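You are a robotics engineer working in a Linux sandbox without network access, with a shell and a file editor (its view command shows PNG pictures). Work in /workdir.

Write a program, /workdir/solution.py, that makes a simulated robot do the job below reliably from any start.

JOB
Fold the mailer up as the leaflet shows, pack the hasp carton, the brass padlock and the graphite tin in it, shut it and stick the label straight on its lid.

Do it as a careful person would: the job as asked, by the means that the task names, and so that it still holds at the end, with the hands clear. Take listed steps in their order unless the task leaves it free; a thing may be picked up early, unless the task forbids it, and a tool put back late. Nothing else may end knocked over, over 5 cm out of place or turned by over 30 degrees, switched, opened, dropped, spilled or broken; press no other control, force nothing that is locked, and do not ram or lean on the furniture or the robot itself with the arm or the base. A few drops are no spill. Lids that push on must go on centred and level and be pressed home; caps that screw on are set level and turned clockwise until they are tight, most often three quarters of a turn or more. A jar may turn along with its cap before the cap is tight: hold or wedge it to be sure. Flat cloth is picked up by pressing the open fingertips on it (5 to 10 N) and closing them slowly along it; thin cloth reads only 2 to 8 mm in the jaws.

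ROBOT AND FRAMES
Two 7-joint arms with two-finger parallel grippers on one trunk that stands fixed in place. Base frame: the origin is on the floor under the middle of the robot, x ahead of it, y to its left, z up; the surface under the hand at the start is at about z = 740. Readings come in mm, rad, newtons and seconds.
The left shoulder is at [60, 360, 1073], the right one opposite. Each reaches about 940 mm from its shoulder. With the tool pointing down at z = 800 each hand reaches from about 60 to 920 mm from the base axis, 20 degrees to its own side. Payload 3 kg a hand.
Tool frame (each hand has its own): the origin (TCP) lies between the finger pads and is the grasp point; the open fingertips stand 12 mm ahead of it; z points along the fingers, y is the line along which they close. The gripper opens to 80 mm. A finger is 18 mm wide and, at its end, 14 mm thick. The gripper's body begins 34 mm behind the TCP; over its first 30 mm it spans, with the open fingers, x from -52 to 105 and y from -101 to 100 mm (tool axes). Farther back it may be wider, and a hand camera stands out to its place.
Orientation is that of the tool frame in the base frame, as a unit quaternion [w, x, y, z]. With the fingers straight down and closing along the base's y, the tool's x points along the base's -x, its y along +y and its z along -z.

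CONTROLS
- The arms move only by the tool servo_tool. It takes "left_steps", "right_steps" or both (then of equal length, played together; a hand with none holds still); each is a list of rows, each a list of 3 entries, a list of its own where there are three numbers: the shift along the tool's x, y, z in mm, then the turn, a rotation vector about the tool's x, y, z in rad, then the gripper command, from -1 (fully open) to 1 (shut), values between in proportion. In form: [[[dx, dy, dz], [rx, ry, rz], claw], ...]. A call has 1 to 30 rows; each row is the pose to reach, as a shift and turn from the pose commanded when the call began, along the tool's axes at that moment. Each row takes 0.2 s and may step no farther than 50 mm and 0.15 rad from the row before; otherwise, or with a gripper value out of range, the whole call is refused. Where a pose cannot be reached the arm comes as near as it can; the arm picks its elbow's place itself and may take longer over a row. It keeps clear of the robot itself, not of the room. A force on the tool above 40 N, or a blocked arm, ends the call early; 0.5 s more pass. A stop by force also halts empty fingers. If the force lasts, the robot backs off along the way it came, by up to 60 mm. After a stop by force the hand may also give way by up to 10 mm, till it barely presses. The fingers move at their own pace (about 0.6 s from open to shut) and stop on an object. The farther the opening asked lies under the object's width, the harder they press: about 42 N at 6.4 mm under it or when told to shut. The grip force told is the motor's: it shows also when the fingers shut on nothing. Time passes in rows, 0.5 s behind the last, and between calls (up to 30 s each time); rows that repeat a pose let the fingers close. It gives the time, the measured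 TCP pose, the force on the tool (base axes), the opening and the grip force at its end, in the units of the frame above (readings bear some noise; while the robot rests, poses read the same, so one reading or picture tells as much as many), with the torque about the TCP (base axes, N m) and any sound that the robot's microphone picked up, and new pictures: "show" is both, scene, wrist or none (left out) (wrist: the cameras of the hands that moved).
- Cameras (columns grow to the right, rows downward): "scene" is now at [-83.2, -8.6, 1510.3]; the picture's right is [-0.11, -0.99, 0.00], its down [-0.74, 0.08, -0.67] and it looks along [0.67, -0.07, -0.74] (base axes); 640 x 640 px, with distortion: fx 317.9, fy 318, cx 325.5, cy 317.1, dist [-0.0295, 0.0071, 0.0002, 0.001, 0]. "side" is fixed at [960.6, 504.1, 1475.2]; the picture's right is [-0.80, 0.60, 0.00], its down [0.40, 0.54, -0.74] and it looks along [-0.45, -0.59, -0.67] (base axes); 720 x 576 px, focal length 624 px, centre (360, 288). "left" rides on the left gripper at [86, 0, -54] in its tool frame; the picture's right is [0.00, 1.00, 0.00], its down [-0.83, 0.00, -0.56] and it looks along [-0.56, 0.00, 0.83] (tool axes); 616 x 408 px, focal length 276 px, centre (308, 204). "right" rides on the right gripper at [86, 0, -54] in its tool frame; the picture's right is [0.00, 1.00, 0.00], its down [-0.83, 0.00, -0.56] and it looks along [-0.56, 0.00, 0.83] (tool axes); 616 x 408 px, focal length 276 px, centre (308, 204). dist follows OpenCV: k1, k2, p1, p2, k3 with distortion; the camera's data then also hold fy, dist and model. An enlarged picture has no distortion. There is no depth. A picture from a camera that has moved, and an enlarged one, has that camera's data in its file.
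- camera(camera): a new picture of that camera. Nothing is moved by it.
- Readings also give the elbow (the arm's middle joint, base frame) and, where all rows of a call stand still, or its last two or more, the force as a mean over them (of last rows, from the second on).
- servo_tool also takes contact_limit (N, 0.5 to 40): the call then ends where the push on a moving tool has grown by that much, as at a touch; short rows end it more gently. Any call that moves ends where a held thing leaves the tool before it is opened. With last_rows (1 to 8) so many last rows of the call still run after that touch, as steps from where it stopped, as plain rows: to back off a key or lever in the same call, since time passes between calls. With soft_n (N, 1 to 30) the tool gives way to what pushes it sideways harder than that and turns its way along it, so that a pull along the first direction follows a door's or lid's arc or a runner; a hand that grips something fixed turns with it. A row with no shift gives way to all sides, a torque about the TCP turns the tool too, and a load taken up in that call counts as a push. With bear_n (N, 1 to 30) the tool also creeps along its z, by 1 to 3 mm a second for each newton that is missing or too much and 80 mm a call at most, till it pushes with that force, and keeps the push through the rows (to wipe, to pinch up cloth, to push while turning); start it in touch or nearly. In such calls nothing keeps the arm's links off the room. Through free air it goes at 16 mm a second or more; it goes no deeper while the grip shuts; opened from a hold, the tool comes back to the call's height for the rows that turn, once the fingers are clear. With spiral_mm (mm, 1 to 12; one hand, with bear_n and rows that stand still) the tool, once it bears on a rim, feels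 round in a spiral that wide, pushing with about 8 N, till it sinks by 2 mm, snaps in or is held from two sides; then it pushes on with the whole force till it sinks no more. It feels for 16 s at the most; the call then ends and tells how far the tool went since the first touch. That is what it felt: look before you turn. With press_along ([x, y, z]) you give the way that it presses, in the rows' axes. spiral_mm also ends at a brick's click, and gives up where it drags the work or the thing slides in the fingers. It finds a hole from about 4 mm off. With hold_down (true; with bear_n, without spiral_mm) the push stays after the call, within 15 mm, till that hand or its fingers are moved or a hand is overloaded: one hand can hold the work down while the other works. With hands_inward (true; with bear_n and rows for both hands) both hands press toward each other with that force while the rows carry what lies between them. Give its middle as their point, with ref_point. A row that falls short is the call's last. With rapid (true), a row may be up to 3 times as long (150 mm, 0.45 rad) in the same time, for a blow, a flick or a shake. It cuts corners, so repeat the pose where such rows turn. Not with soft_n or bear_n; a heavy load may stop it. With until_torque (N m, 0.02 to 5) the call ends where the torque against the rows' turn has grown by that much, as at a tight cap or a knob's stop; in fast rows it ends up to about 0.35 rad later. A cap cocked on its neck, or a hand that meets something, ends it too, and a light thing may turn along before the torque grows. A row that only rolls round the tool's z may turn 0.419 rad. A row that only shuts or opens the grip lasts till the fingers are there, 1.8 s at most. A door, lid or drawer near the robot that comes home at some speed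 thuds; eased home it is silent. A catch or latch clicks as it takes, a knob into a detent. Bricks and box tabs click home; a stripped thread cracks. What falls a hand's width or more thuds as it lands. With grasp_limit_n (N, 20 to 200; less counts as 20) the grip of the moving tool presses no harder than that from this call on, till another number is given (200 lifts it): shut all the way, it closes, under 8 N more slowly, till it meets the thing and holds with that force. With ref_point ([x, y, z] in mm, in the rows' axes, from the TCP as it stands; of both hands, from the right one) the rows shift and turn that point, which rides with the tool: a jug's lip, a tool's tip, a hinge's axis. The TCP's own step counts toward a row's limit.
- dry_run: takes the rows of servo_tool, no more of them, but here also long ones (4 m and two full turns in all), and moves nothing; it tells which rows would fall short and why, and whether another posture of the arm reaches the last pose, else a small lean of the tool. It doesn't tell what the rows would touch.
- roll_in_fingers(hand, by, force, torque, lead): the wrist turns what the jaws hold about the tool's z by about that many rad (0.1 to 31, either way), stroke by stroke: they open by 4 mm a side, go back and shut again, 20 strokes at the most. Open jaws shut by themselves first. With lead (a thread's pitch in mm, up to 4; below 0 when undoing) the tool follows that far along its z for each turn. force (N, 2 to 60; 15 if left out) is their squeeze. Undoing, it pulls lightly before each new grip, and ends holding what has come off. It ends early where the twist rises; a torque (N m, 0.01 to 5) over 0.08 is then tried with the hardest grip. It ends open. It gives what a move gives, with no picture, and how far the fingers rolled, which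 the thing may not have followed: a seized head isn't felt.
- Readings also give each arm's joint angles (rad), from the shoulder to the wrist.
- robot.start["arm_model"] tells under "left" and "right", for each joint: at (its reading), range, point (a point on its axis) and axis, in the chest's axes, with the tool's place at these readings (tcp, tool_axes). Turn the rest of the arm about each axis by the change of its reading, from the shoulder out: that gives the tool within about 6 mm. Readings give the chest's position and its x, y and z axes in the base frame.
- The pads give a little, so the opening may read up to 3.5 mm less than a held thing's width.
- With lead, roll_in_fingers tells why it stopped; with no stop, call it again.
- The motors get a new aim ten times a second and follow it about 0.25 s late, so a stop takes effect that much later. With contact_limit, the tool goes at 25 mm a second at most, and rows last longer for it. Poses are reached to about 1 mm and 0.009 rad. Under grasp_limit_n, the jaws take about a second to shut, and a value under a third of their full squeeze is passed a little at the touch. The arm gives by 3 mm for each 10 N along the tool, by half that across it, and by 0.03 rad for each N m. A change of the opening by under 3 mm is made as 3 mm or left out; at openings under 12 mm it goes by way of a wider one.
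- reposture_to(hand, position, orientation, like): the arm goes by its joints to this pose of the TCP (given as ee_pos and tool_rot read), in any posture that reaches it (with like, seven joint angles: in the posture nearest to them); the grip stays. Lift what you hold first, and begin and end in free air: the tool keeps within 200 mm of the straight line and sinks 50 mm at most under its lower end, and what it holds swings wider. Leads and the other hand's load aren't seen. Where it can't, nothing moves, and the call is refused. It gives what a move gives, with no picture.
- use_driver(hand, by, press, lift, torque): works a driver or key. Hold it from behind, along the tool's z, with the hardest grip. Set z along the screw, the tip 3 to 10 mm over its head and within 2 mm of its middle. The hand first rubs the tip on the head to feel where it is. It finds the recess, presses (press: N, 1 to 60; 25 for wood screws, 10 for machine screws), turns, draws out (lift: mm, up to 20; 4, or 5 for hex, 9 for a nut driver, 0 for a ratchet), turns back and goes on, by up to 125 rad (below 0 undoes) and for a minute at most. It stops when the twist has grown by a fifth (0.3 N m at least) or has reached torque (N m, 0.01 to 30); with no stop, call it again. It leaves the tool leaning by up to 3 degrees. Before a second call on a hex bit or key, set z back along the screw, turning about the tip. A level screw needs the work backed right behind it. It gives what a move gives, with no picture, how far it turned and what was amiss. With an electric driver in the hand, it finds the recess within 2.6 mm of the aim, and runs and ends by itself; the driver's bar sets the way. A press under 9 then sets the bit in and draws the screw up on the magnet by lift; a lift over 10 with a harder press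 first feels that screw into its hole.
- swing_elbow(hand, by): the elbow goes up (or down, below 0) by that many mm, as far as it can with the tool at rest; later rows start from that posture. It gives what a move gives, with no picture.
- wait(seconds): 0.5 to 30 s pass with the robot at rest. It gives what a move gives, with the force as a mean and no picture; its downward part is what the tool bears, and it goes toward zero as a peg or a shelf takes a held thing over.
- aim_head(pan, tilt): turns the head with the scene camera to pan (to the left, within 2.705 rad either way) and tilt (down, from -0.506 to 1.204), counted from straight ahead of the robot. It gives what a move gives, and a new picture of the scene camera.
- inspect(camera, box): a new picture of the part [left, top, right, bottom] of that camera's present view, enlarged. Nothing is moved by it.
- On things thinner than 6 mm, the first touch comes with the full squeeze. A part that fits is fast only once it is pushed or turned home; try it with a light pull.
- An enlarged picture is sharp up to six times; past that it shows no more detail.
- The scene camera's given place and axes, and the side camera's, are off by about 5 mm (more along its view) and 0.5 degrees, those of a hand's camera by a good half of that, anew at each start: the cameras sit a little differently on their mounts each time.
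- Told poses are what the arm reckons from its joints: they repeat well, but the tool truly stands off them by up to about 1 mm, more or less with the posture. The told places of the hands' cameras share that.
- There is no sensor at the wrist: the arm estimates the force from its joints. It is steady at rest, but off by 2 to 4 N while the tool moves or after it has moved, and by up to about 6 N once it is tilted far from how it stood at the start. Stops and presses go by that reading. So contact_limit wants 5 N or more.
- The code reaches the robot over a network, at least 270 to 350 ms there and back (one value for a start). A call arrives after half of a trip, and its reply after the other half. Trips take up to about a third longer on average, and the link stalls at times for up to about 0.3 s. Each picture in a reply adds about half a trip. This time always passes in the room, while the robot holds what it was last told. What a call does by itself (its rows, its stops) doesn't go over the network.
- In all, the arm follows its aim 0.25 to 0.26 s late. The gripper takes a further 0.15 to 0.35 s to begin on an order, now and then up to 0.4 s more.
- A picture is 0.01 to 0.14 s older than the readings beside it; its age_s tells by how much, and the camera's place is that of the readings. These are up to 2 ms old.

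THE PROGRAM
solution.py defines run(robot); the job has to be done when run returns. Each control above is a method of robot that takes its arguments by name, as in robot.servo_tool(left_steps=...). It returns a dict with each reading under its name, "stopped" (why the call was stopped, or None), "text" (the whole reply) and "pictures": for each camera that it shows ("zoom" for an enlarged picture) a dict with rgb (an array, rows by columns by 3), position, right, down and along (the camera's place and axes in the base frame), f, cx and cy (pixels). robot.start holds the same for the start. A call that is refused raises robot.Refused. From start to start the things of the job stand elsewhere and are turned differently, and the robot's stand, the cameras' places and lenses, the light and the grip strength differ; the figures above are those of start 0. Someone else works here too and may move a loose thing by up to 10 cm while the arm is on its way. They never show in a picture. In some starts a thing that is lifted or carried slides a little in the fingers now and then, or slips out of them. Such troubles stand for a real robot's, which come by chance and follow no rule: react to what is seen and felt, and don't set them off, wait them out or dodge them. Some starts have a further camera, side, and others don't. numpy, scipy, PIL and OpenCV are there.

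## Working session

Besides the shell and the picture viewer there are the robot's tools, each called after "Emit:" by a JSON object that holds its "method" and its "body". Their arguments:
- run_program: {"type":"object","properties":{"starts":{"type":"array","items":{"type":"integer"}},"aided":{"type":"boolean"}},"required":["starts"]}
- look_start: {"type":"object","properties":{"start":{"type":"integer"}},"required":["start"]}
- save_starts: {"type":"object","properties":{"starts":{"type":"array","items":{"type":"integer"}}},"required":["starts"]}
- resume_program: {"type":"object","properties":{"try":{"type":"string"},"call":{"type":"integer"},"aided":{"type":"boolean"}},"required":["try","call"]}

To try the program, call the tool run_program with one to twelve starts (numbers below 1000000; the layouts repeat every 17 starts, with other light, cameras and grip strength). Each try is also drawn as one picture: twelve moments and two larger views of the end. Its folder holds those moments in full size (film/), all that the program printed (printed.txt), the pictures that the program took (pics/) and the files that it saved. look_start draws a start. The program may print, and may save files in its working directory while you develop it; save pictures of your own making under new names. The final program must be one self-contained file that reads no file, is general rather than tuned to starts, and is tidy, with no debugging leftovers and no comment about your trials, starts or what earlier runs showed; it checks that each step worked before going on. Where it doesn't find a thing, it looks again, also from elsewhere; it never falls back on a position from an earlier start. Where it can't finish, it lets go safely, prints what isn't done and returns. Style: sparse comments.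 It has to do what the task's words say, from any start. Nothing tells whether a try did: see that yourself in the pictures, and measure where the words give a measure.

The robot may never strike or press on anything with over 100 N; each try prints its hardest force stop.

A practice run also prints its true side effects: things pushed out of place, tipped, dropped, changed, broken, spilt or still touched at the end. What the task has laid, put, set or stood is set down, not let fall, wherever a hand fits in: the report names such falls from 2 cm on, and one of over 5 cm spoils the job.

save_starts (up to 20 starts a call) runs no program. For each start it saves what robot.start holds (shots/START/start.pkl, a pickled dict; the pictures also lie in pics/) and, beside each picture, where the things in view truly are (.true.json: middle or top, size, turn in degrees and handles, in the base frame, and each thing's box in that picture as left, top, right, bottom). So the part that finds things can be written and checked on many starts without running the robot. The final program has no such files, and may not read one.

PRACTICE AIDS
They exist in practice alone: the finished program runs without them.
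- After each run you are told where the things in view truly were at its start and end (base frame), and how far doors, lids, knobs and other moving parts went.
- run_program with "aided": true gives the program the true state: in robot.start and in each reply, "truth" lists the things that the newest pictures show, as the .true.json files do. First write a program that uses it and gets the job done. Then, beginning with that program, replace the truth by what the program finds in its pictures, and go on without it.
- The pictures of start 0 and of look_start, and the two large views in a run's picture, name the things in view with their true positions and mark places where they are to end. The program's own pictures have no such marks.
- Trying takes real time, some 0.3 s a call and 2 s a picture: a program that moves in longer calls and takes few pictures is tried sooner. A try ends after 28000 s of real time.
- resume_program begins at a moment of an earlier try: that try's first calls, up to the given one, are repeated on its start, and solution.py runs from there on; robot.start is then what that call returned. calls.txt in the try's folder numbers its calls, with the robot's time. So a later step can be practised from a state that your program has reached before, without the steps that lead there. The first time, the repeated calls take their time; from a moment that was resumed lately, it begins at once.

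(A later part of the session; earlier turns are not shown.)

```bash
cd /workdir && cat stages.py
```

```text
from lib0 import *
def align(b,edge,dy=0):
    F=tframe(b); G=Frame([edge+78,F.c[1]+dy],0)
    L=lambda M,u,z:M.at([u,168,z],tool(90),g=0); R=lambda M,u,z:M.at([u,-165,z],tool(-90,25,90),(-5.7,0,12),0)
    b.move(left=[L(F,80,z) for z in(150,10,0.3)],right=[R(F,80,z) for z in(150,10,0.3)]); state(b,'down')
    Ms=[Frame(F.c+(G.c-F.c)*k/8,F.yaw+(G.yaw-F.yaw)*k/8) for k in range(9)]
    b.move(left=[L(M,66.8,0.3) for M in Ms],right=[R(M,66.8,0.3) for M in Ms],step=12); state(b,'pushed')
    b.move(left=[L(G,72,0.3),L(G,72,60),G.at([20,220,180],tool(90),g=80)],right=[R(G,72,0.3),R(G,72,60),G.at([20,-120,180],tool(-90),g=80)])
    state(b)
def frontwall(b):
    F=tframe(b); RH=tool(180,40,0); KH=(-7,0,11); RL=tool(0,35,180); K=(8.7,46.6,12); V=32
    H=[-56.5,V,1.5]; O=[-1,0,0]; arc=lambda ts,r=48:[F.at(wallpt(H,O,t,r),RL,K) for t in ts]
    hold=[F.at([25,-10,120],RH,KH),F.at([25,-10,7],RH,KH)]
    under=[F.at([-110,V+110,140],RL,K),F.at([-132,V,30],RL,K),F.at([-128,V,-14],RL,K),F.at([-108,V,-14],RL,K)]
    swing(b,'right',hold); swing(b,'left',under+arc([90,140]))
    b.move(right=hold); b.move(right=[F.at([25,-10,-1],RH,KH)],step=3); state(b,'hold')
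    b.move(left=under); state(b,'under')
    b.move(left=[F.at([u,V,z],RL,K) for u,z in((-105,-9),(-103,-3),(-100,5),(-96,14),(-92,24))]+arc([45,55]),step=8); state(b,'up')
    for ts in([65,75,85],[95,105,115],[125,135],[143]):
        b.move(left=arc(ts),step=8); state(b,f'th{ts[-1]}')
    b.call('wait',seconds=6); state(b)
    b.move(left=arc([125,110,95,80,65,55])+[F.at([-100,V+30,80],RL,K),F.at([-60,V+160,160],RL,K)]); state(b,'rel')
    b.move(right=[F.at([25,-10,15],RH,KH),F.at([25,-40,150],RH,KH)]); state(b,'free')
def grip(F,v,g,lean=0,dz=0,th=90,s=1):
    """a hand (s: 1 left, -1 right) on the front wall, leaning outwards by lean"""
    M=ry(th-90); return F.at([-56.5,v,1.5+dz]+M@[0,0,47],M@tool(90*s,lean,90*s),(0,0,0),g)
def wing(F,bw,lid,g=0,out=0,dz=0,du=0):
    o,M=lidpose(bw,lid); return F.at(o+M@[64,112+out,0]+[du,0,dz],M@rz(-30)@tool(180,90,90),(0,0,0),g)
BACK=np.array(((36,0,0,0,80),(34,10,16,-1,80),(30,22,30,-2,80),(24,42,48,-3,80),(15,62,60,-3,78),(6,80,70,-4,74),(1,98,78,-5,70),(0,115,86,-5,65),(0,128,92,-5,61),(0,138,96,-5,58),(0,145,98,-5,57)),float)
def backwall(b):
    F=tframe(b); hold=lambda G,g=0,dz=0,th=80:grip(G,60,g,-10,dz,th,-1); G=rolled(F,36)
    def both(k):
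        G=rolled(F,k[0]); return wing(G,k[1],k[2],du=k[3]),hold(G,th=k[4])
    def link(ks):
        w=[both(k) for k in ks]; b.move(left=[x[0] for x in w],right=[x[1] for x in w],turn=0.149,step=49)
    b.move(left=[F.at([40,260,220],tool(180))])
    swing(b,'right',[hold(F,60,110)]+[both(k)[1] for k in BACK[::3]])
    swing(b,'left',[wing(G,0,0,80,90)]+[both(k)[0] for k in BACK[::3]])
    b.move(right=[hold(F,60,30),hold(F,60)]); b.move(right=[hold(F)]); state(b,'pinched')
    b.move(right=[hold(rolled(F,r)) for r in(6,12,18,24,30,36)]); state(b,'rolled')
    b.move(left=[wing(G,0,0,80)])
    b.move(left=[wing(G,0,0)]); state(b,'wing'); print(b.last['left_gripper_width'])
    link([a+(c-a)*t for a,c in zip(BACK,BACK[1:]) for t in(1/3,2/3,1)]); state(b,'link')
    b.call('wait',seconds=6); state(b)
    end=np.array([0,85,63,0,80]); link([BACK[-1]+(end-BACK[-1])*t for t in np.arange(1,11)/10]); state(b,'back')
    b.move(right=[hold(F,40,0,80)]); b.move(right=[hold(F,40,25,80),grip(F,-72,40,0,25,75,-1),grip(F,-72,40,0,0,75,-1)]); state(b,'over'); b.move(right=[grip(F,-72,0,0,0,75,-1)]); state(b,'held')
    b.move(left=[wing(F,85,63,60)]); b.move(left=[wing(F,85,63,60,50),wing(F,85,63,60,70,60)],right=[grip(F,-72,0,s=-1)]); state(b,'free')
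def swap(b,F,hv):
    b.move(right=[grip(rolled(F,r),hv,0,s=-1) for r in(20,13,6,0)],left=[(F.p([-40,150,200]),None,40)]); state(b,'down')
    swing(b,'left',[grip(F,72,40,0,110),grip(F,72,40),grip(rolled(F,-26),72,40)])
    b.move(left=[grip(F,72,40,0,30),grip(F,72,40)]); b.move(left=[grip(F,72,0)]); state(b,'left holds')
    b.move(right=[grip(F,hv,40,s=-1)]); b.move(right=[grip(F,hv,40,0,60,s=-1)]); state(b,'swapped')
def mir(s,cam,lu,lw):
    """tool on side s (1 left, -1 right); cam as for the right side; lean along u and outwards"""
    return tool(-s*cam,np.hypot(lu,lw),np.degrees(np.arctan2(s*lw,lu)))
def earpt(s,back,wall,th,r,h,d):
    t,a=np.radians([wall,th]); k=1 if back else -1
    up=np.array([k*np.cos(t),0,np.sin(t)]); nr=np.array([-k*np.sin(t),0,np.cos(t)]); o=np.array([0,s,0.])
    return np.array([56.5*k,90*s,1.5])+h*up+r*(o*np.cos(a)+nr*np.sin(a))-d*(nr*np.cos(a)-o*np.sin(a))
def ears(b,F0,s,bw,hv,fw=90,peak=150):
    h,o=('left','right') if s>0 else ('right','left'); N='L' if s>0 else 'R'; F=rolled(F0,26*s)
    b.move(**{h:[(F0.p([0,280*s,300]),None)]}); b.move(**{o:[grip(rolled(F0,r*s),-s*hv,0,s=-s) for r in(6,13,20,26)]}); state(b,'rolled')
    def back(th,r=42,d=None,up=0):
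        k=np.clip(th/150,0,1); d=np.interp(th,[0,40,150],[19,12,12.5]) if d is None else d
        return F.at(earpt(s,1,bw+4*k,th,r,34+up,d),mir(s,217-60*k,-2-14*k,46-27*k),(0,-s*6.6,6),0)
    def front(th,r=40,d=13,up=0): return F.at(earpt(s,0,fw,th,r,35+up,d),mir(s,140,4,8),(0,-s*46.6,6),80)
    way=[back(0,130,26,70),back(0,75,26,10),back(0,42,26)]+[back(t) for t in range(0,peak+1,15)]
    swing(b,h,way[::3]+[front(0),front(150)])
    b.move(**{h:way[:3]}); state(b,'behind')
    for i in(3,7,11): b.move(**{h:way[i:i+4]}); state(b,'back ear')
    b.call('wait',seconds=4); state(b)
    b.move(**{h:[back(135),back(120),back(105),back(90),back(80,d=16),back(80,d=20,up=35)]}); state(b,'rel')
    b.move(**{h:[front(0,40,22,50),front(0,40,22)]}); state(b,'before')
    for ts in((0,15,30,45),(60,75,90,105),(120,135,peak)): b.move(**{h:[front(t) for t in ts]}); state(b,'front ear')
    b.call('wait',seconds=4); state(b)
    b.move(**{h:[front(135),front(120),front(105),front(90),front(80,d=16),front(80,d=20,up=45)]}); state(b,'rel')
def side(b,F,s,hv=68):
    h,o=('left','right') if s>0 else ('right','left'); N='L' if s>0 else 'R'
    def under(roll,e,r,lean,g=20):
        t=np.radians(e)
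        return rolled(F,roll*s).at([0,s*(93.3+r*np.cos(t)),1.5+r*np.sin(t)],mir(s,180,0,lean),(0,-s*(g/2+13.3),12),g)
    def tent(w,z,g,lean): return F.at([0,w*s,z],mir(s,180,0,lean),(0,s*g/2,12),g)
    hold=lambda roll:grip(rolled(F,roll*s),-s*hv,0,s=-s)
    b.move(**{h:[under(26,40,190,40),under(26,15,170,55),under(26,-12,150,60),under(26,-9,116,60)]}); state(b,'under')
    ks=np.array([(26,-9,116,60),(24,10,112,58),(21,30,108,54),(18,50,102,48),(14,65,90,42),(8,80,78,38),(0,97,70,35)],float)
    for a,c in zip(ks,ks[1:]):
        w=[a+(c-a)*t for t in(1/3,2/3,1)]; print([int(lowest(under(*k))) for k in w])
        b.move(**{h:[under(*k) for k in w],o:[hold(k[0]) for k in w]},step=49); state(b,f'e{c[1]}')
    mark(b,'outer')
def tent(F,s,w,z,g,lean): return F.at([0,w*s,z],mir(s,180,0,lean),(0,s*g/2,12),g)
def roof(b,F,s):
    h='left' if s>0 else 'right'
    for k in((102,49,35,35),(96,47,50,35),(95.5,42,50,20),(95.5,32,45,8)):
        b.move(**{h:[tent(F,s,*k)]},step=5,turn=0.06); state(b,f'tent{k}')
def press(F,z,g,u=0,out=0): return F.at([u,92+out,z],tool(-90,84,90),(-8.7,0,4.5),g)
def clamp0(b,F,hv):
    b.move(left=[grip(F,hv,50)]); state(b,'let go'); b.move(left=[grip(F,hv,50,0,50),grip(F,hv+120,50,0,130)])
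    swing(b,'left',[press(F,200,80,0,120),press(F,55,80)])
    b.move(left=[press(F,80,80,0,40),press(F,68,80)]); state(b,'over')
def clamp(b,F):
    for z,g in((58,80),(58,64),(55,64),(55,50),(53.5,50),(53.5,38)):
        b.move(left=[press(F,z,g)],step=4); state(b,f'z{z} g{g}')
def lock(b,F,s):
    h='left' if s>0 else 'right'; N='L' if s>0 else 'R'
    for k in((95.5,24,30,0),(95.5,24,20,0),(95.5,24,10,0)):
        b.move(**{h:[tent(F,s,*k)]*2},step=5,turn=0.06); state(b,f'tent{k}'); print(b.last[h+'_gripper_width'],b.last[h+'_grip_force'])
    p,R,_=tent(F,s,95.5,24,10,0); b.move(**{h:[(p,R,0)]*3}); state(b,'shut'); print(b.last[h+'_gripper_width'])
    b.move(**{h:[(p,R,14)]*2}); b.move(**{h:[(p-[0,0,13],R,14)]},step=3,contact_limit=20); state(b,'palm'); print(F.inv(b.pose(h)[0]))
    b.move(**{h:[(p,R,14),(p,R,30),(p,R,30)]}); state(b,'open')
def leftside(b,F):
    s=1; rl=lambda r:rolled(F,r,0,-95)
    def under(roll,e,r,lean,g=20):
        t=np.radians(e)
        return rl(roll).at([0,93.3+r*np.cos(t),1.5+r*np.sin(t)],mir(s,180,0,lean),(0,-(g/2+13.3),12),g)
    hold=lambda roll:tent(rl(roll),-1,95.5,24,10,0)[:2]+(0,)
    b.move(right=[hold(0)]*3); state(b,'hold')
    b.move(left=[press(F,80,54),press(F,100,54,0,50),press(F,200,54,0,120)])
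    ks=np.array([(15,-9,116,60),(14,10,112,58),(12,30,108,54),(9,50,102,48),(6,65,90,42),(3,80,78,38),(0,97,70,35)],float)
    swing(b,'left',[under(15,40,190,40)]+[under(*k) for k in ks]+[tent(F,1,95.5,24,10,0)])
    b.move(right=[hold(r) for r in(5,10,15)]); state(b,'rolled')
    w=[under(15,15,170,55),under(15,-10,150,60),under(*ks[0])]; print([int(lowest(k)) for k in w]); b.move(left=w); state(b,'under')
    for a,c in zip(ks,ks[1:]):
        w=[a+(c-a)*t for t in(1/3,2/3,1)]; print([int(lowest(under(*k))) for k in w])
        b.move(left=[under(*k) for k in w],right=[hold(k[0]) for k in w],step=49); state(b,f'e{c[1]}')
def pack(b,F):
    for name,w,u,v,roll in(('hasp carton',36,2,-47,14),('brass padlock',40,-10,45,-14),('graphite tin',44,15,-3,0)):
        t=b.T[name]; c=np.array(t['centre']); ax=t['yaw']+(90 if 'carton' in name else 0)
        if 'tin' in name: ax=b.T['order board']['yaw']+90
        cam=(ax+90)%180
        R=tool(cam); top=c+[0,0,10.5]
        if 'padlock' in name: print(t)
        b.move(left=[(top+[0,0,130],R,w+16),(top+[0,0,25],R)]); b.zoom('left',c,60,'g'+name[-3:])
        b.move(left=[(top,R)],step=15); b.move(left=[(top,R,0)],grasp_limit_n=20 if 'carton' in name else 40); print(name,b.last['left_gripper_width'],b.last['left_grip_force'])
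        put=lambda dz,g:F.at([u,v,18.5+dz+(3 if roll==0 else 0)],rx(-roll)@tool(180),(0,0,10.5),g)
        b.move(left=[(top+[0,0,130],R),put(130,0),put(20,0),put(8,0),put(0,0)]); state(b,'put'); print(b.last['left_gripper_width'])
        b.move(left=[put(0,w+4)]*2); b.move(left=[put(130,w+4)]); state(b,'left it'); print(F.inv(b.T[name]['centre']),b.T[name]['yaw'],b.T[name]['tilt'])
        F=tframe(b)
def chain(F,s,e,r,lean,g=20):
    t=np.radians(e)
    return F.at([0,s*(93.3+r*np.cos(t)),1.5+r*np.sin(t)],mir(s,180,0,lean),(0,-s*(g/2+13.3),12),g)
RAISE=((38,135,28),(42,110,30),(54,102,32),(65,90,35),(80,78,35),(97,70,35))
def relax(b,F):
    b.call('wait',seconds=2)
    b.move(right=[chain(F,-1,*k) for k in RAISE[::-1][1:]]); look(b,'relaxed',('side',))
def clamp2(b,F):
    for z,g,u in((59,80,3),(57.5,72,2),(56,63,1),(54.5,54,0)):
        b.move(left=[press(F,z,g,u)]*2,step=4); look(b,f'z{z} g{g}',('side',),'BW FW LFE LBE'.split())
def lock2(b,F,s):
    h='left' if s>0 else 'right'; N='L' if s>0 else 'R'; K=['BW','FW']+[N+k for k in('OW','WT','IW')]
    def lk(t,r): print(heard(r),F.inv(b.pose(h)[0])); look(b,t,('side',),K)
    for k in((95.5,24,30,0),(95.5,22,20,0),(95,20,11,0)):
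        r=b.move(**{h:[tent(F,s,*k)]*2},step=5,turn=0.06); lk(f'tent{k}',r)
    r=b.move(**{h:[tent(F,s,95,8,11,0)]},step=3,contact_limit=18); lk('palm',r)
    p,R=b.pose(h); r=b.move(**{h:[(p+[0,0,5],R,11),(p+[0,0,5],R,30),(p+[0,0,5],R,30)]}); lk('open',r)
RAISE=((38,135,28),(42,110,30),(54,102,32),(66,100,35),(80,100,35),(92,100,35))
def side2(b,F,s,hv):
    h,o=('left','right') if s>0 else ('right','left')
    under=lambda roll,e,r,lean:chain(rolled(F,roll*s),s,e,r,lean)
    hold=lambda roll:grip(rolled(F,roll*s),-s*hv,0,s=-s)
    b.move(**{h:[under(26,40,190,40),under(26,15,170,55),under(26,-12,150,60),under(26,-9,116,60)]}); state(b,'under')
    ks=np.array([(26,-9,116,60),(24,10,112,58),(21,30,108,54),(18,50,102,48),(14,65,100,42),(8,80,100,38),(0,94,100,35)],float)
    w=[a+(c-a)*t for a,c in zip(ks,ks[1:]) for t in(1/3,2/3,1)]
    b.move(**{h:[under(*k) for k in w],o:[hold(k[0]) for k in w]},step=49); state(b,'up')
def relax(b,F):
    b.call('wait',seconds=2)
    b.move(right=[chain(F,-1,*k) for k in RAISE[::-1][1:]]); look(b,'relaxed',('side',))
def roof2(b,F,s):
    h='left' if s>0 else 'right'
    for w in([chain(F,s,105,97,35,35),tent(F,s,105,49.5,50,35)],[tent(F,s,96,47,50,35)],[tent(F,s,95.5,42,50,20)],[tent(F,s,95.5,34,42,8)]):
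        b.move(**{h:w},step=6,turn=0.06); state(b,'roof')
def lock3(b,F,s):
    h='left' if s>0 else 'right'; N='L' if s>0 else 'R'; K=['BW','FW']+[N+k for k in('OW','WT','IW')]
    def lk(t,r): print(heard(r),F.inv(b.pose(h)[0])); look(b,t,('side',),K)
    for k in((95.5,30,30,0),(95.5,28,20,0),(95,26,10,0)):
        r=b.move(**{h:[tent(F,s,*k)]*3},step=5,turn=0.06); lk(f'tent{k}',r)
    p,R,_=tent(F,s,95,26,10,0); r=b.move(**{h:[(p,R,0)]*3}); lk('shut',r); print([k for k in r if 'hear' in k or 'sound' in k])
    r=b.move(**{h:[(p,R,30)]*3}); lk('open',r)
def lock3(b,F,s):
    h='left' if s>0 else 'right'; N='L' if s>0 else 'R'; K=['BW','FW']+[N+k for k in('OW','WT','IW')]; b.clicks=0
    def lk(t): print(F.inv(b.pose(h)[0])); look(b,t,('side',),K)
    for k in((95.5,27,32,0),(97,26,24,-10),(98,26,18,-12),(98,27,14,-10),(96,26,10,-4)):
        b.move(**{h:[tent(F,s,*k)]*3},step=5,turn=0.06); lk(f'tent{k}')
    if b.clicks<2:
        p,R,_=tent(F,s,95,26,10,0); b.move(**{h:[(p,R,0)]*3}); lk('shut')
    b.move(**{h:[tent(F,s,100,26,24,0)]*3}); lk('open')
    return b.clicks
def lift(b,s,hv):
    """the hand opposite side s holds the front wall at hv and rolls; returns the flat frame"""
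    o='right' if s>0 else 'left'; F=tframe(b)
    for i in range(3):
        b.move(**{o:[grip(rolled(F,r*s),hv,0,s=-s) for r in(6,13,20,26)]}); look(b,'rolled',('scene',))
        if b.T['mailer']['tilt']>20: return F
        b.move(**{o:[grip(rolled(F,r*s),hv,0,s=-s) for r in(20,13,6,0)]},contact_limit=6); p,R=b.pose(o)
        b.move(**{o:[(p,R,30)]*3}); b.move(**{o:[(p+[0,0,40],R,40)]}); look(b,'slipped',('scene',)); F=tframe(b)
        b.move(**{o:[grip(F,hv,40,0,30,s=-s),grip(F,hv,40,s=-s)]}); b.move(**{o:[grip(F,hv,0,s=-s)]})
    raise Abort
def lock3(b,F,s):
    h='left' if s>0 else 'right'; b.clicks=0
    for k in((95.5,27,32,0),(97,26,24,-10),(98,26,18,-12),(98,27,14,-10),(96,26,10,-4)):
        b.move(**{h:[tent(F,s,*k)]*3},step=5,turn=0.06); state(b,f'tent{k}')
        if b.clicks>1: break
    if b.clicks<2:
        p,R,_=tent(F,s,95,26,10,0); b.move(**{h:[(p,R,0)]*3}); state(b,'shut')
    b.move(**{h:[tent(F,s,100,26,24,0)]*3}); state(b,'open')
def lock3(b,F,s):
    h='left' if s>0 else 'right'; b.clicks=0
    for k in((95.5,27,32,0),(97,26,24,-10),(98,26,18,-12),(98,27,14,-10),(95.5,22,11,0)):
        b.move(**{h:[tent(F,s,*k)]*3},step=5,turn=0.06); state(b,f'tent{k}')
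    b.move(**{h:[tent(F,s,95.5,8,11,0)]},step=3,contact_limit=14); state(b,'palm'); print(F.inv(b.pose(h)[0]))
    b.move(**{h:[tent(F,s,96,22,11,0),tent(F,s,100,26,24,0),tent(F,s,100,26,24,0)]}); state(b,'open')
```

```bash
cd /workdir && cat model.py && cat shut.py && cat tmp/c1.py && cat lg mont
```

```text
import numpy as np, cv2, pickle
from lib0 import *
def sym(p): return np.array(list(p)+[(a,-b) for a,b in p[::-1]],float)
EAR=np.array([(0,3.3),(48,3.8),(52,8),(52,41.3),(27.5,55),(0,56.3)])
WING=np.array([(0,2.3),(7.5,3.6),(16,7.2),(24.5,14),(32.7,24),(41,35),(49,48),(49,85),(0,101.5)])
TUCK=sym([(0,77.5),(32,77.5),(42,73.5),(49,64.5),(51,54)])
FLAT=dict(FW=0,BW=0,L=0,TF=0,**{s+n:0 for s in 'LR' for n in('FE','BE','OW','WT','IW','LW')})
def panels(A):
    """name -> origin, axes (out, along, inner normal as columns), outline"""
    A={**FLAT,**A}; P={}; X,Y,Z=np.eye(3)
    def add(n,o,out,al,nr,poly):
        t=np.radians(A[n]); a=out*np.cos(t)+nr*np.sin(t); c=nr*np.cos(t)-out*np.sin(t)
        P[n]=(o,np.c_[a,al,c],np.array(poly,float)); return o,a,al,c
    O=np.array([0,0,1.5]); P['B']=(O,np.eye(3),sym([(-56.5,93.3),(56.5,93.3)]))
    f=add('FW',O-56.5*X,-X,Y,Z,sym([(0,90),(58.3,90),(58.3,11),(52,9),(47.5,2)]))
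    k=add('BW',O+56.5*X,X,Y,Z,sym([(0,90),(57.9,90)]))
    l=add('L',k[0]+57.9*k[1],k[1],Y,k[3],sym([(0,82),(109.4,82)]))
    add('TF',l[0]+109.4*l[1],l[1],Y,l[3],TUCK)
    for S,s in(('L',1),('R',-1)):
        add(S+'FE',f[0]+90*s*Y,s*Y,f[1],f[3],EAR); add(S+'BE',k[0]+90*s*Y,s*Y,k[1],k[3],EAR)
        add(S+'LW',l[0]+82*s*Y,s*Y,l[1],l[3],WING)
        w=add(S+'OW',O+93.3*s*Y,s*Y,X,Z,sym([(0,56.8),(7,58.2),(57.9,58.2)]))
        w=add(S+'WT',w[0]+57.9*w[1],w[1],X,w[3],sym([(0,54),(7,54)]))
        add(S+'IW',w[0]+7*w[1],w[1],X,w[3],sym([(0,54),(56.6,51)]))
    return P
_c={}
def pts(poly):
    k=poly.tobytes()
    if k not in _c:
        o=[a+(b-a)*t for a,b in zip(poly,np.roll(poly,-1,0)) for t in np.arange(0,1,2/max(2,np.linalg.norm(b-a)))]
        lo,hi=poly.min(0),poly.max(0); c=poly.astype(np.float32)
        o+=[(x,y) for x in np.arange(lo[0],hi[0],3) for y in np.arange(lo[1],hi[1],3) if cv2.pointPolygonTest(c,(float(x),float(y)),False)>0]
        _c[k]=np.array(o)
    return _c[k]
def hand(g):
    h=g/2; B={}
    for n,s in(('+',1),('-',-1)):
        y=lambda a,b:sorted((s*(h+a),s*(h+b)))
        B['tip'+n]=[(-8.7,8.7),y(0,13.3),(-5.5,12)]
        B['strut'+n]=[(-9,9),y(4,19),(-14,-5.5)]; B['strut2'+n]=[(-10.5,10.5),y(6,25),(-34,-14)]
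    B['body']=[(-21,21),(-101,101),(-70,-34)]; B['body2']=[(-31,31),(-98,98),(-100,-70)]
    B['dark']=[(-52,-20),(-22,22),(-81,-44)]; B['cam']=[(77,111),(-13,13),(-80,-49)]; B['stalk']=[(30,80),(-6,6),(-105,-62)]
    B['link7']=[(-44,44),(-44,44),(-190,-107)]
    return {n:np.array(v,float) for n,v in B.items()}
def sdf(box,q):
    d=np.abs(q-box.mean(1))-(box[:,1]-box[:,0])/2
    return np.linalg.norm(np.maximum(d,0),axis=-1)+np.minimum(d.max(-1),0)
def boxpts(b):
    g=np.stack(np.meshgrid(*[np.linspace(a,c,int((c-a)/6)+2) for a,c in b]),-1).reshape(-1,3); return g[sdf(b,g)>-1e-6]
def check(A,hands,lim=6,edge=-1e9):
    """hands: list of (p,R,gap) in the mailer frame; returns pairs nearer than lim"""
    out=[]; P=panels(A); W={n:o+pts(poly)@M[:,:2].T for n,(o,M,poly) in P.items()}
    for i,(p,R,g) in enumerate(hands):
        H=hand(g)
        for n,w in W.items():
            q=(w-p)@R
            for m,b in H.items():
                d=sdf(b,q).min()-1.5
                if d<lim: out.append((d,f'h{i}.{m}-{n}'))
        for m,b in H.items():
            w=boxpts(b)@R.T+p; k=w[:,0]>edge-3
            if k.any() and w[k,2].min()<lim: out.append((w[k,2].min(),f'h{i}.{m}-table'))
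    if len(hands)==2:
        (p,R,g),(p2,R2,g2)=hands
        out.append(min((sdf(b2,(boxpts(b)@R.T+p-p2)@R2).min(),f'HH {m}-{m2}') for m,b in hand(g).items() for m2,b2 in hand(g2).items()))
    return ' '.join(f'{n}:{d:.0f}' for d,n in sorted(out))
def draw(A,hands,views=((180,5),(90,5),(215,35),(180,89)),S=420,sc=0.85):
    faces=[]
    for n,(o,M,poly) in panels(A).items(): faces.append((o+poly@M[:,:2].T,(110,160,205)))
    for i,(p,R,g) in enumerate(hands):
        for m,b in hand(g).items():
            for ax in range(3):
                for e in(0,1):
                    q=np.zeros((4,3)); q[:,ax]=b[ax,e]; q[:,(ax+1)%3]=b[(ax+1)%3,[0,1,1,0]]; q[:,(ax+2)%3]=b[(ax+2)%3,[0,0,1,1]]
                    faces.append((q@R.T+p,((220,170,150),(150,210,160))[i]))
    ims=[]
    for az,el in views:
        a,e=np.radians([az,el]); d=np.array([np.cos(a)*np.cos(e),np.sin(a)*np.cos(e),np.sin(e)]); r=np.array([-np.sin(a),np.cos(a),0]); u=np.cross(d,r)
        im=np.full((S,S,3),255,np.uint8)
        for q,c in sorted(faces,key=lambda f:(f[0]@d).mean()):
            w=q-[0,0,70]; px=np.int32(np.c_[S/2+sc*w@r,S/2-sc*w@u]); ov=im.copy(); cv2.fillPoly(ov,[px],c); im=cv2.addWeighted(ov,.6,im,.4,0); cv2.polylines(im,[px],True,(40,40,40),1,cv2.LINE_AA)
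        ims.append(im)
    return np.hstack(ims)
def at(q,R,off=(0,0,12),g=0): return (np.array(q,float)-R@np.array(off,float),R,g)
ST=pickle.load(open('/workdir/shots/0/start.pkl','rb')); AM=ST['arm_model']; CH=np.array(ST['chest position'])
def fk(h,q):
    m=AM[h]; R=np.eye(3); t=np.zeros(3); J=[]
    for p,a,d in zip(np.array(m['point']),np.array(m['axis']),np.array(q)-m['at']):
        J.append((R@p+t+CH,R@a)); Q=rv(a/np.linalg.norm(a)*d); t=t+R@(p-Q@p); R=R@Q
    return R@m['tcp']+t+CH,R@np.array(m['tool_axes']).T,J
def ik(h,p,R,q=None,n=150):
    m=AM[h]; lo,hi=np.array(m['range']).T; q=np.array(m['at'] if q is None else q,float)
    for i in range(n):
        P,Q,J=fk(h,q); e=np.r_[(p-P)/300,Rot.from_matrix(R@Q.T).as_rotvec()]
        if np.linalg.norm(e)<1e-3 and i>15: break
        Jm=np.array([np.r_[np.cross(a,P-o)/300,a] for o,a in J]).T; Ji=Jm.T@np.linalg.inv(Jm@Jm.T+2e-3*np.eye(6))
        x=(q-(lo+hi)/2)/((hi-lo)/2); d=Ji@e+(np.eye(7)-Ji@Jm)@(-0.3*x**5)*(i<n-30)
        q=np.clip(q+d*min(1,0.25/np.abs(d).max()),lo,hi)
    return q,np.linalg.norm(e)*300,np.minimum(q-lo,hi-q)
from stages import *
HL=np.array([56.5,0,59.4]); Y=np.array([0,1.,0])
def ev(a): a=np.radians(a); return np.array([-np.cos(a),0,np.sin(a)])
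def lidpt(eps,s,out=0): return HL+s*ev(eps)+out*ev(eps+90)
def flappt(eps,psi,t,out=0): return lidpt(eps,109.4)+t*ev(eps-psi)+out*ev(eps-psi+90)
def corner(F,s,eps,psi,g=0,back=0,dz=0,gam=50):
    M=ry(-(90-(eps-psi))); R=M@tool(-90*s,gam,90*s)
    return F.at(flappt(eps,psi,37)+s*66*Y+[0,0,dz],R,(0,0,back),g)
def sweep(F,s,phi,eps=92,out=0,lean=70,g=60):
    a=np.radians(phi); r=np.interp(phi,[0,90,150],[36,44,40]); k=np.clip((phi-80)/20,0,1); r-=13.3*k*np.clip((150-phi)/50,0,1)
    q=lidpt(eps,74,-r*np.sin(a)+(1.5+out)*np.cos(a))+s*Y*(82+r*np.cos(a)+(1.5+out)*np.sin(a))
    R=tool(-90*s,lean,90*s); j=np.sign(R[0,1])
    return F.at(q,R,(6,j*(g/2+13.3*k),12),g)
def vee(F,eps,psi,g=68,t=36,gap=0,v=0):
    """left hand: front finger on the flap, back finger on the lid"""
    a=flappt(eps,psi,t,1.5+gap); ss=np.arange(20,105,.25); P=np.array([lidpt(eps,s,1.5) for s in ss]); c=P[np.argmin(abs(np.linalg.norm(P-a,axis=1)-g))]
    lean=np.degrees(np.arctan2(c[2]-a[2],c[0]-a[0]))
    return F.at((a+c)/2+v*Y,ry(-lean)@tool(90),g=g)
def push(F,eps,s,lean=0,g=80,dz=0,v=0):
    R=ry(-lean)@tool(90); return F.at(lidpt(eps,s,1.5)+[0,v,dz],R,(0,np.sign(R[0,1])*g/2,12),g)
def backstop(F,du=0,dz=0,g=70):
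    R=tool(0,30,0); return F.at([58.5+du,0,25+dz],R,(-7,0,11),g)
import sys; sys.path.insert(0,'/workdir')
from shut import *; import model
F=Frame([0,0],0); F.c=np.zeros(3)
base=dict(FW=90,BW=90,**{s+n:90 for s in 'LR' for n in('FE','BE','OW','WT','IW')})
def ck(t,eps,psi,lw,rw,hs): print(t,model.check({**base,'L':90-eps,'TF':psi,'LLW':lw,'RLW':rw},hs,4))
for phi in(0,30,60,80,90,100,120,150): ck(f'sweep{phi}',92,0,phi,0,[sweep(F,1,phi),corner(F,-1,92,0,3)])
ck('both',92,0,85,0,[corner(F,1,92,0,30),corner(F,-1,92,0,3)])
for psi in(30,60,85,100): ck(f'flap{psi}',100,psi,85,85,[corner(F,1,100,psi,3)])
for e,s,l in((100,100,-10),(80,98,-15),(60,85,-25)): ck(f'push{e}',e,55,85,85,[push(F,e,s,l),backstop(F,60,40)])
for e,p in((55,55),(45,55),(40,68),(35,80),(33,95),(33,106),(28,106),(22,105)):
    w=vee(F,e,p); print(w[0],np.degrees(np.arcsin(w[1][0,2])).round()); ck(f'vee{e},{p}',e,p,88,88,[w,backstop(F)])
for c in([500,-85],[363,-85],[430,-200],[430,40],[560,-200],[560,40]):
    G=Frame(c,0); o=[]
    for h,w in(('right',[corner(G,-1,109,0),corner(G,-1,92,0)]),('left',[sweep(G,1,p) for p in(0,90,150)]),('left',[corner(G,1,92,0)]+[corner(G,1,100,p) for p in(30,60,85,100)]),('right',[sweep(G,-1,p) for p in(0,90,150)]),('right',[backstop(G,60,40),backstop(G)]),('left',[push(G,100,100,-10),vee(G,55,55),vee(G,35,80),vee(G,22,105)])):
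        m,q=ARM[h].posture(w); o.append(f'{m:.2f}({q[4]:.1f},{q[6]:.1f})')
    print(c,*o)
#!/bin/bash
d=$(ls -d runs/* | tail -1); [ -n "$1" ] && d=$(ls -d runs/$1* | tail -1)
cat $d/log.txt | sed -E 's/ [A-Z]+=-?0\b//g; s/array//g; s/\.0\b//g; s/  +/ /g' | cut -c1-230
echo "total calls: $(tail -1 $d/calls.txt)"
#!/usr/bin/env python3
import sys,glob,cv2,numpy as np,re
# mont cols width pattern... (patterns relative to newest run unless they contain /)
d=sorted(glob.glob('runs/*'))[-1]
cols=int(sys.argv[1]); W=int(sys.argv[2]); fs=[]
key=lambda f:[int(t) if t.isdigit() else t for t in re.split(r'(\d+)',f)]
for p in sys.argv[3:]: fs+=sorted(glob.glob(p if p.startswith(('runs','tmp','shots')) else d+'/'+p),key=key)
ims=[]
for f in fs:
    im=cv2.imread(f); im=cv2.resize(im,(W,int(im.shape[0]*W/im.shape[1])),interpolation=cv2.INTER_AREA)
    cv2.putText(im,(f.split('/')[1][4:]+' ' if f.startswith('runs') and not f.startswith(d) else '')+f.split('/')[-1][:-4],(4,16),0,0.5,(0,0,255),1); ims.append(im)
rows=[]
for i in range(0,len(ims),cols):
    r=ims[i:i+cols]; H=max(x.shape[0] for x in r)
    r=[np.pad(x,((0,H-x.shape[0]),(0,0),(0,0))) for x in r]+[np.zeros((H,W,3),'u1')]*(cols-len(r))
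    rows.append(np.hstack(r))
cv2.imwrite('tmp/a.png',np.vstack(rows))
```

```bash
cd /workdir && ls runs | tail -8 && ls runs/046_start16 runs/046_start16/film && cat shots/16/pics/000_scene.true.json | head -c 5000
```

```text
040_start16
040_start33
041_start16
042_start16
043_start16
044_start16
045_start16
046_start16
runs/046_start16:
calls.txt
film
film.png
gock.pkl
gock.png
gtin.pkl
gtin.png
gton.pkl
gton.png
log.txt
pics
printed.txt
solution.py
t2.pkl
t2.png

runs/046_start16/film:
00_171s.png
01_181s.png
02_194s.png
03_218s.png
04_230s.png
05_237s.png
06_251s.png
07_264s.png
08_269s.png
09_299s.png
10_317s.png
11_317s.png
{"time_s": 0.0, "things": [{"name": "mailer", "centre": [541.0, -78.0, 741.0], "size": [186.0, 113.0, 3.0], "yaw": -81.0, "tilt": 0, "foot_top_z": [740.0, 743.0], "box": [330, 307, 386, 335]}, {"name": "hasp carton", "centre": [680.0, 253.0, 757.0], "size": [85.0, 36.0, 16.0], "yaw": -69.0, "tilt": 0, "foot_top_z": [749.0, 765.0], "box": [260, 280, 284, 293]}, {"name": "mailer inside", "top": [545.0, -78.0, 743.0], "size": [142.0, 86.0], "yaw": -81.0}, {"name": "brass padlock", "centre": [613.0, 232.0, 757.0], "size": [40.0, 62.0, 16.0], "yaw": 12.0, "tilt": 0, "foot_top_z": [749.0, 765.0], "box": [267, 293, 283, 304]}, {"name": "graphite tin", "centre": [749.0, 275.0, 757.0], "size": [44.0, 44.0, 16.0], "yaw": -72.0, "tilt": 0, "foot_top_z": [749.0, 765.0], "box": [264, 270, 275, 280]}, {"name": "label", "centre": [675.0, -374.0, 816.0], "size": [76.0, 50.0, 0.0], "yaw": -122.0, "tilt": 0, "foot_top_z": [815.0, 816.0], "box": [426, 276, 451, 291]}, {"name": "mailer right back ear", "centre": [641.0, -179.0, 741.0], "handles": [[640.0, -199.0, 741.0]], "moves": "turns", "axis": [-0.99, -0.15, 0.0], "pivot": [639.0, -154.0, 741.0], "now": 0.0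, "shut_open": [90.0, 0.0], "box": [375, 296, 391, 307]}, {"name": "mailer right lid wing", "centre": [725.0, -155.0, 741.0], "handles": [[739.0, -173.0, 741.0]], "moves": "turns", "axis": [-0.99, -0.15, 0.0], "pivot": [719.0, -134.0, 741.0], "now": 0.0, "shut_open": [90.0, 0.0], "box": [368, 278, 382, 296]}, {"name": "mailer right wall top", "centre": [564.0, -231.0, 741.0], "moves": "turns", "axis": [-0.99, -0.15, 0.0], "pivot": [563.0, -228.0, 741.0], "now": 0.0, "shut_open": [90.0, 0.0], "box": [394, 306, 404, 329]}, {"name": "mailer right outer wall", "centre": [559.0, -199.0, 741.0], "moves": "turns", "axis": [-0.99, -0.15, 0.0], "pivot": [555.0, -171.0, 741.0], "now": -0.0, "shut_open": [90.0, 0.0], "box": [379, 305, 403, 332]}, {"name": "mailer right inner wall", "centre": [569.0, -263.0, 741.0], "handles": [[572.0, -283.0, 741.0]], "moves": "turns", "axis": [-0.99, -0.15, 0.0], "pivot": [564.0, -235.0, 741.0], "now": 0.0, "shut_open": [90.0, 0.0], "box": [396, 306, 419, 329]}, {"name": "mailer back wall", "centre": [625.0, -65.0, 741.0], "moves": "turns", "axis": [0.15, -0.99, 0.0], "pivot": [597.0, -70.0, 741.0], "now": -0.0, "shut_open": [90.0, 0.0], "box": [329, 296, 378, 310]}, {"name": "label feeder", "centre": [725.0, -405.0, 777.0], "size": [120.0, 118.0, 75.0], "yaw": -122.0, "tilt": 0, "foot_top_z": [740.0, 815.0], "box": [419, 261, 463, 302]}, {"name": "order board", "centre": [680.0, 253.0, 744.0], "size": [120.0, 230.0, 9.0], "yaw": -72.0, "tilt": 0, "foot_top_z": [740.0, 749.0], "box": [254, 267, 293, 314]}, {"name": "mailer lid", "centre": [708.0, -53.0, 741.0], "moves": "turns", "axis": [0.15, -0.99, 0.0], "pivot": [654.0, -61.0, 741.0], "now": -0.0, "shut_open": [90.0, 0.0], "box": [328, 276, 373, 298]}, {"name": "mailer right front ear", "centre":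 [475.0, -204.0, 741.0], "handles": [[481.0, -223.0, 741.0]], "moves": "turns", "axis": [-0.99, -0.15, 0.0], "pivot": [469.0, -180.0, 741.0], "now": -0.0, "shut_open": [90.0, 0.0], "box": [385, 331, 403, 344]}]}
```

```bash
cd /workdir && ./mont 2 700 film/08_269s.png t2.png && cat runs/046_start16/log.txt | tail -22 | cut -c1-260; sed -n 108,116p runs/046_start16/calls.txt | cut -c1-150
```

```text
[41] palm [498.0, -85.0, 742.0] -90.0 0 FW=90 LBE=90 LFE=90 LIW=101 LOW=90 LWT=80 RFE=90 RIW=90 ROW=90 RWT=89 FL [ 0.9 -1.4  1.2] FR [-0.4 -1.7 -1.1] w 9.2 2.6 t263
[ 0.5 88.6 38.9]
[42] open [498.0, -85.0, 742.0] -90.0 0 FW=90 LBE=90 LFE=90 LIW=99 LOW=90 LWT=80 RFE=90 RIW=90 ROW=90 RWT=89 FL [ 2.3  0.8 -0.9] FR [ 0.5 -0.4  0.3] w 24.4 2.6 t264
MARK lockL 42
[44] tray [498.0, -85.0, 741.0] -90.0 0 LBE=90 LFE=90 LIW=99 LLW=-0 LOW=90 LWT=80 L=-19 RFE=90 RWT=89 TF=-0 FL [ 0.9 -0.4 -0.4] FR [-0.4  0.2 -1. ] w 30.4 29.7 t268
MARK tray 44
hasp carton 35.3 20.3
   heard: thud
[52] put [356.0, -120.0, 69.0] -66.0 103  FL [ 1.5  0.4 -0.9] FR [ 0.2 -0.3  0.2] w 35.3 29.7 t282
35.3
[54] left it [328.0, -133.0, 80.0] -66.0 123  FL [ 1.  -1.2 -0.2] FR [-0.4  0.3 -0.2] w 40.3 29.7 t286
[  6. -47.   8.] 0.0 0
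{'name': 'brass padlock', 'centre': [613.0, 232.0, 757.0], 'size': [40.0, 62.0, 16.0], 'yaw': 12.0, 'tilt': 0, 'foot_top_z': [749.0, 765.0]}
brass padlock 39.6 42.7
[60] put [328.0, -133.0, 80.0] -66.0 123  FL [ 0.9  1.1 -1.5] FR [-1.  -0.6 -0.9] w 39.6 29.7 t299
39.6
   heard: thud, thud
[62] left it [280.0, -255.0, 80.0] -85.0 123  FL [-0.1  1.1 -1.3] FR [-0.8 -0.2 -0.4] w 43.6 29.7 t303
[ -65.3 -171.2 -720. ] -79.0 90
graphite tin 42.2 42.8
  SHORT left row 22 (row 22: the arm would meet the other arm; short by 28.0 mm and 0.052 rad)
[68] ABORT [280.0, -255.0, 80.0] -85.0 123  FL [ 1.1  0.1 -1.5] FR [-1.7 -1.  -0.2] w 42.2 29.7 t317
108 261.5 s servo_tool
109 263.1 s servo_tool
110 264.5 s servo_tool
111 266.1 s servo_tool
112 268.5 s servo_tool
113 268.8 s camera
114 269.4 s inspect
115 272.9 s servo_tool
116 273.2 s camera
```

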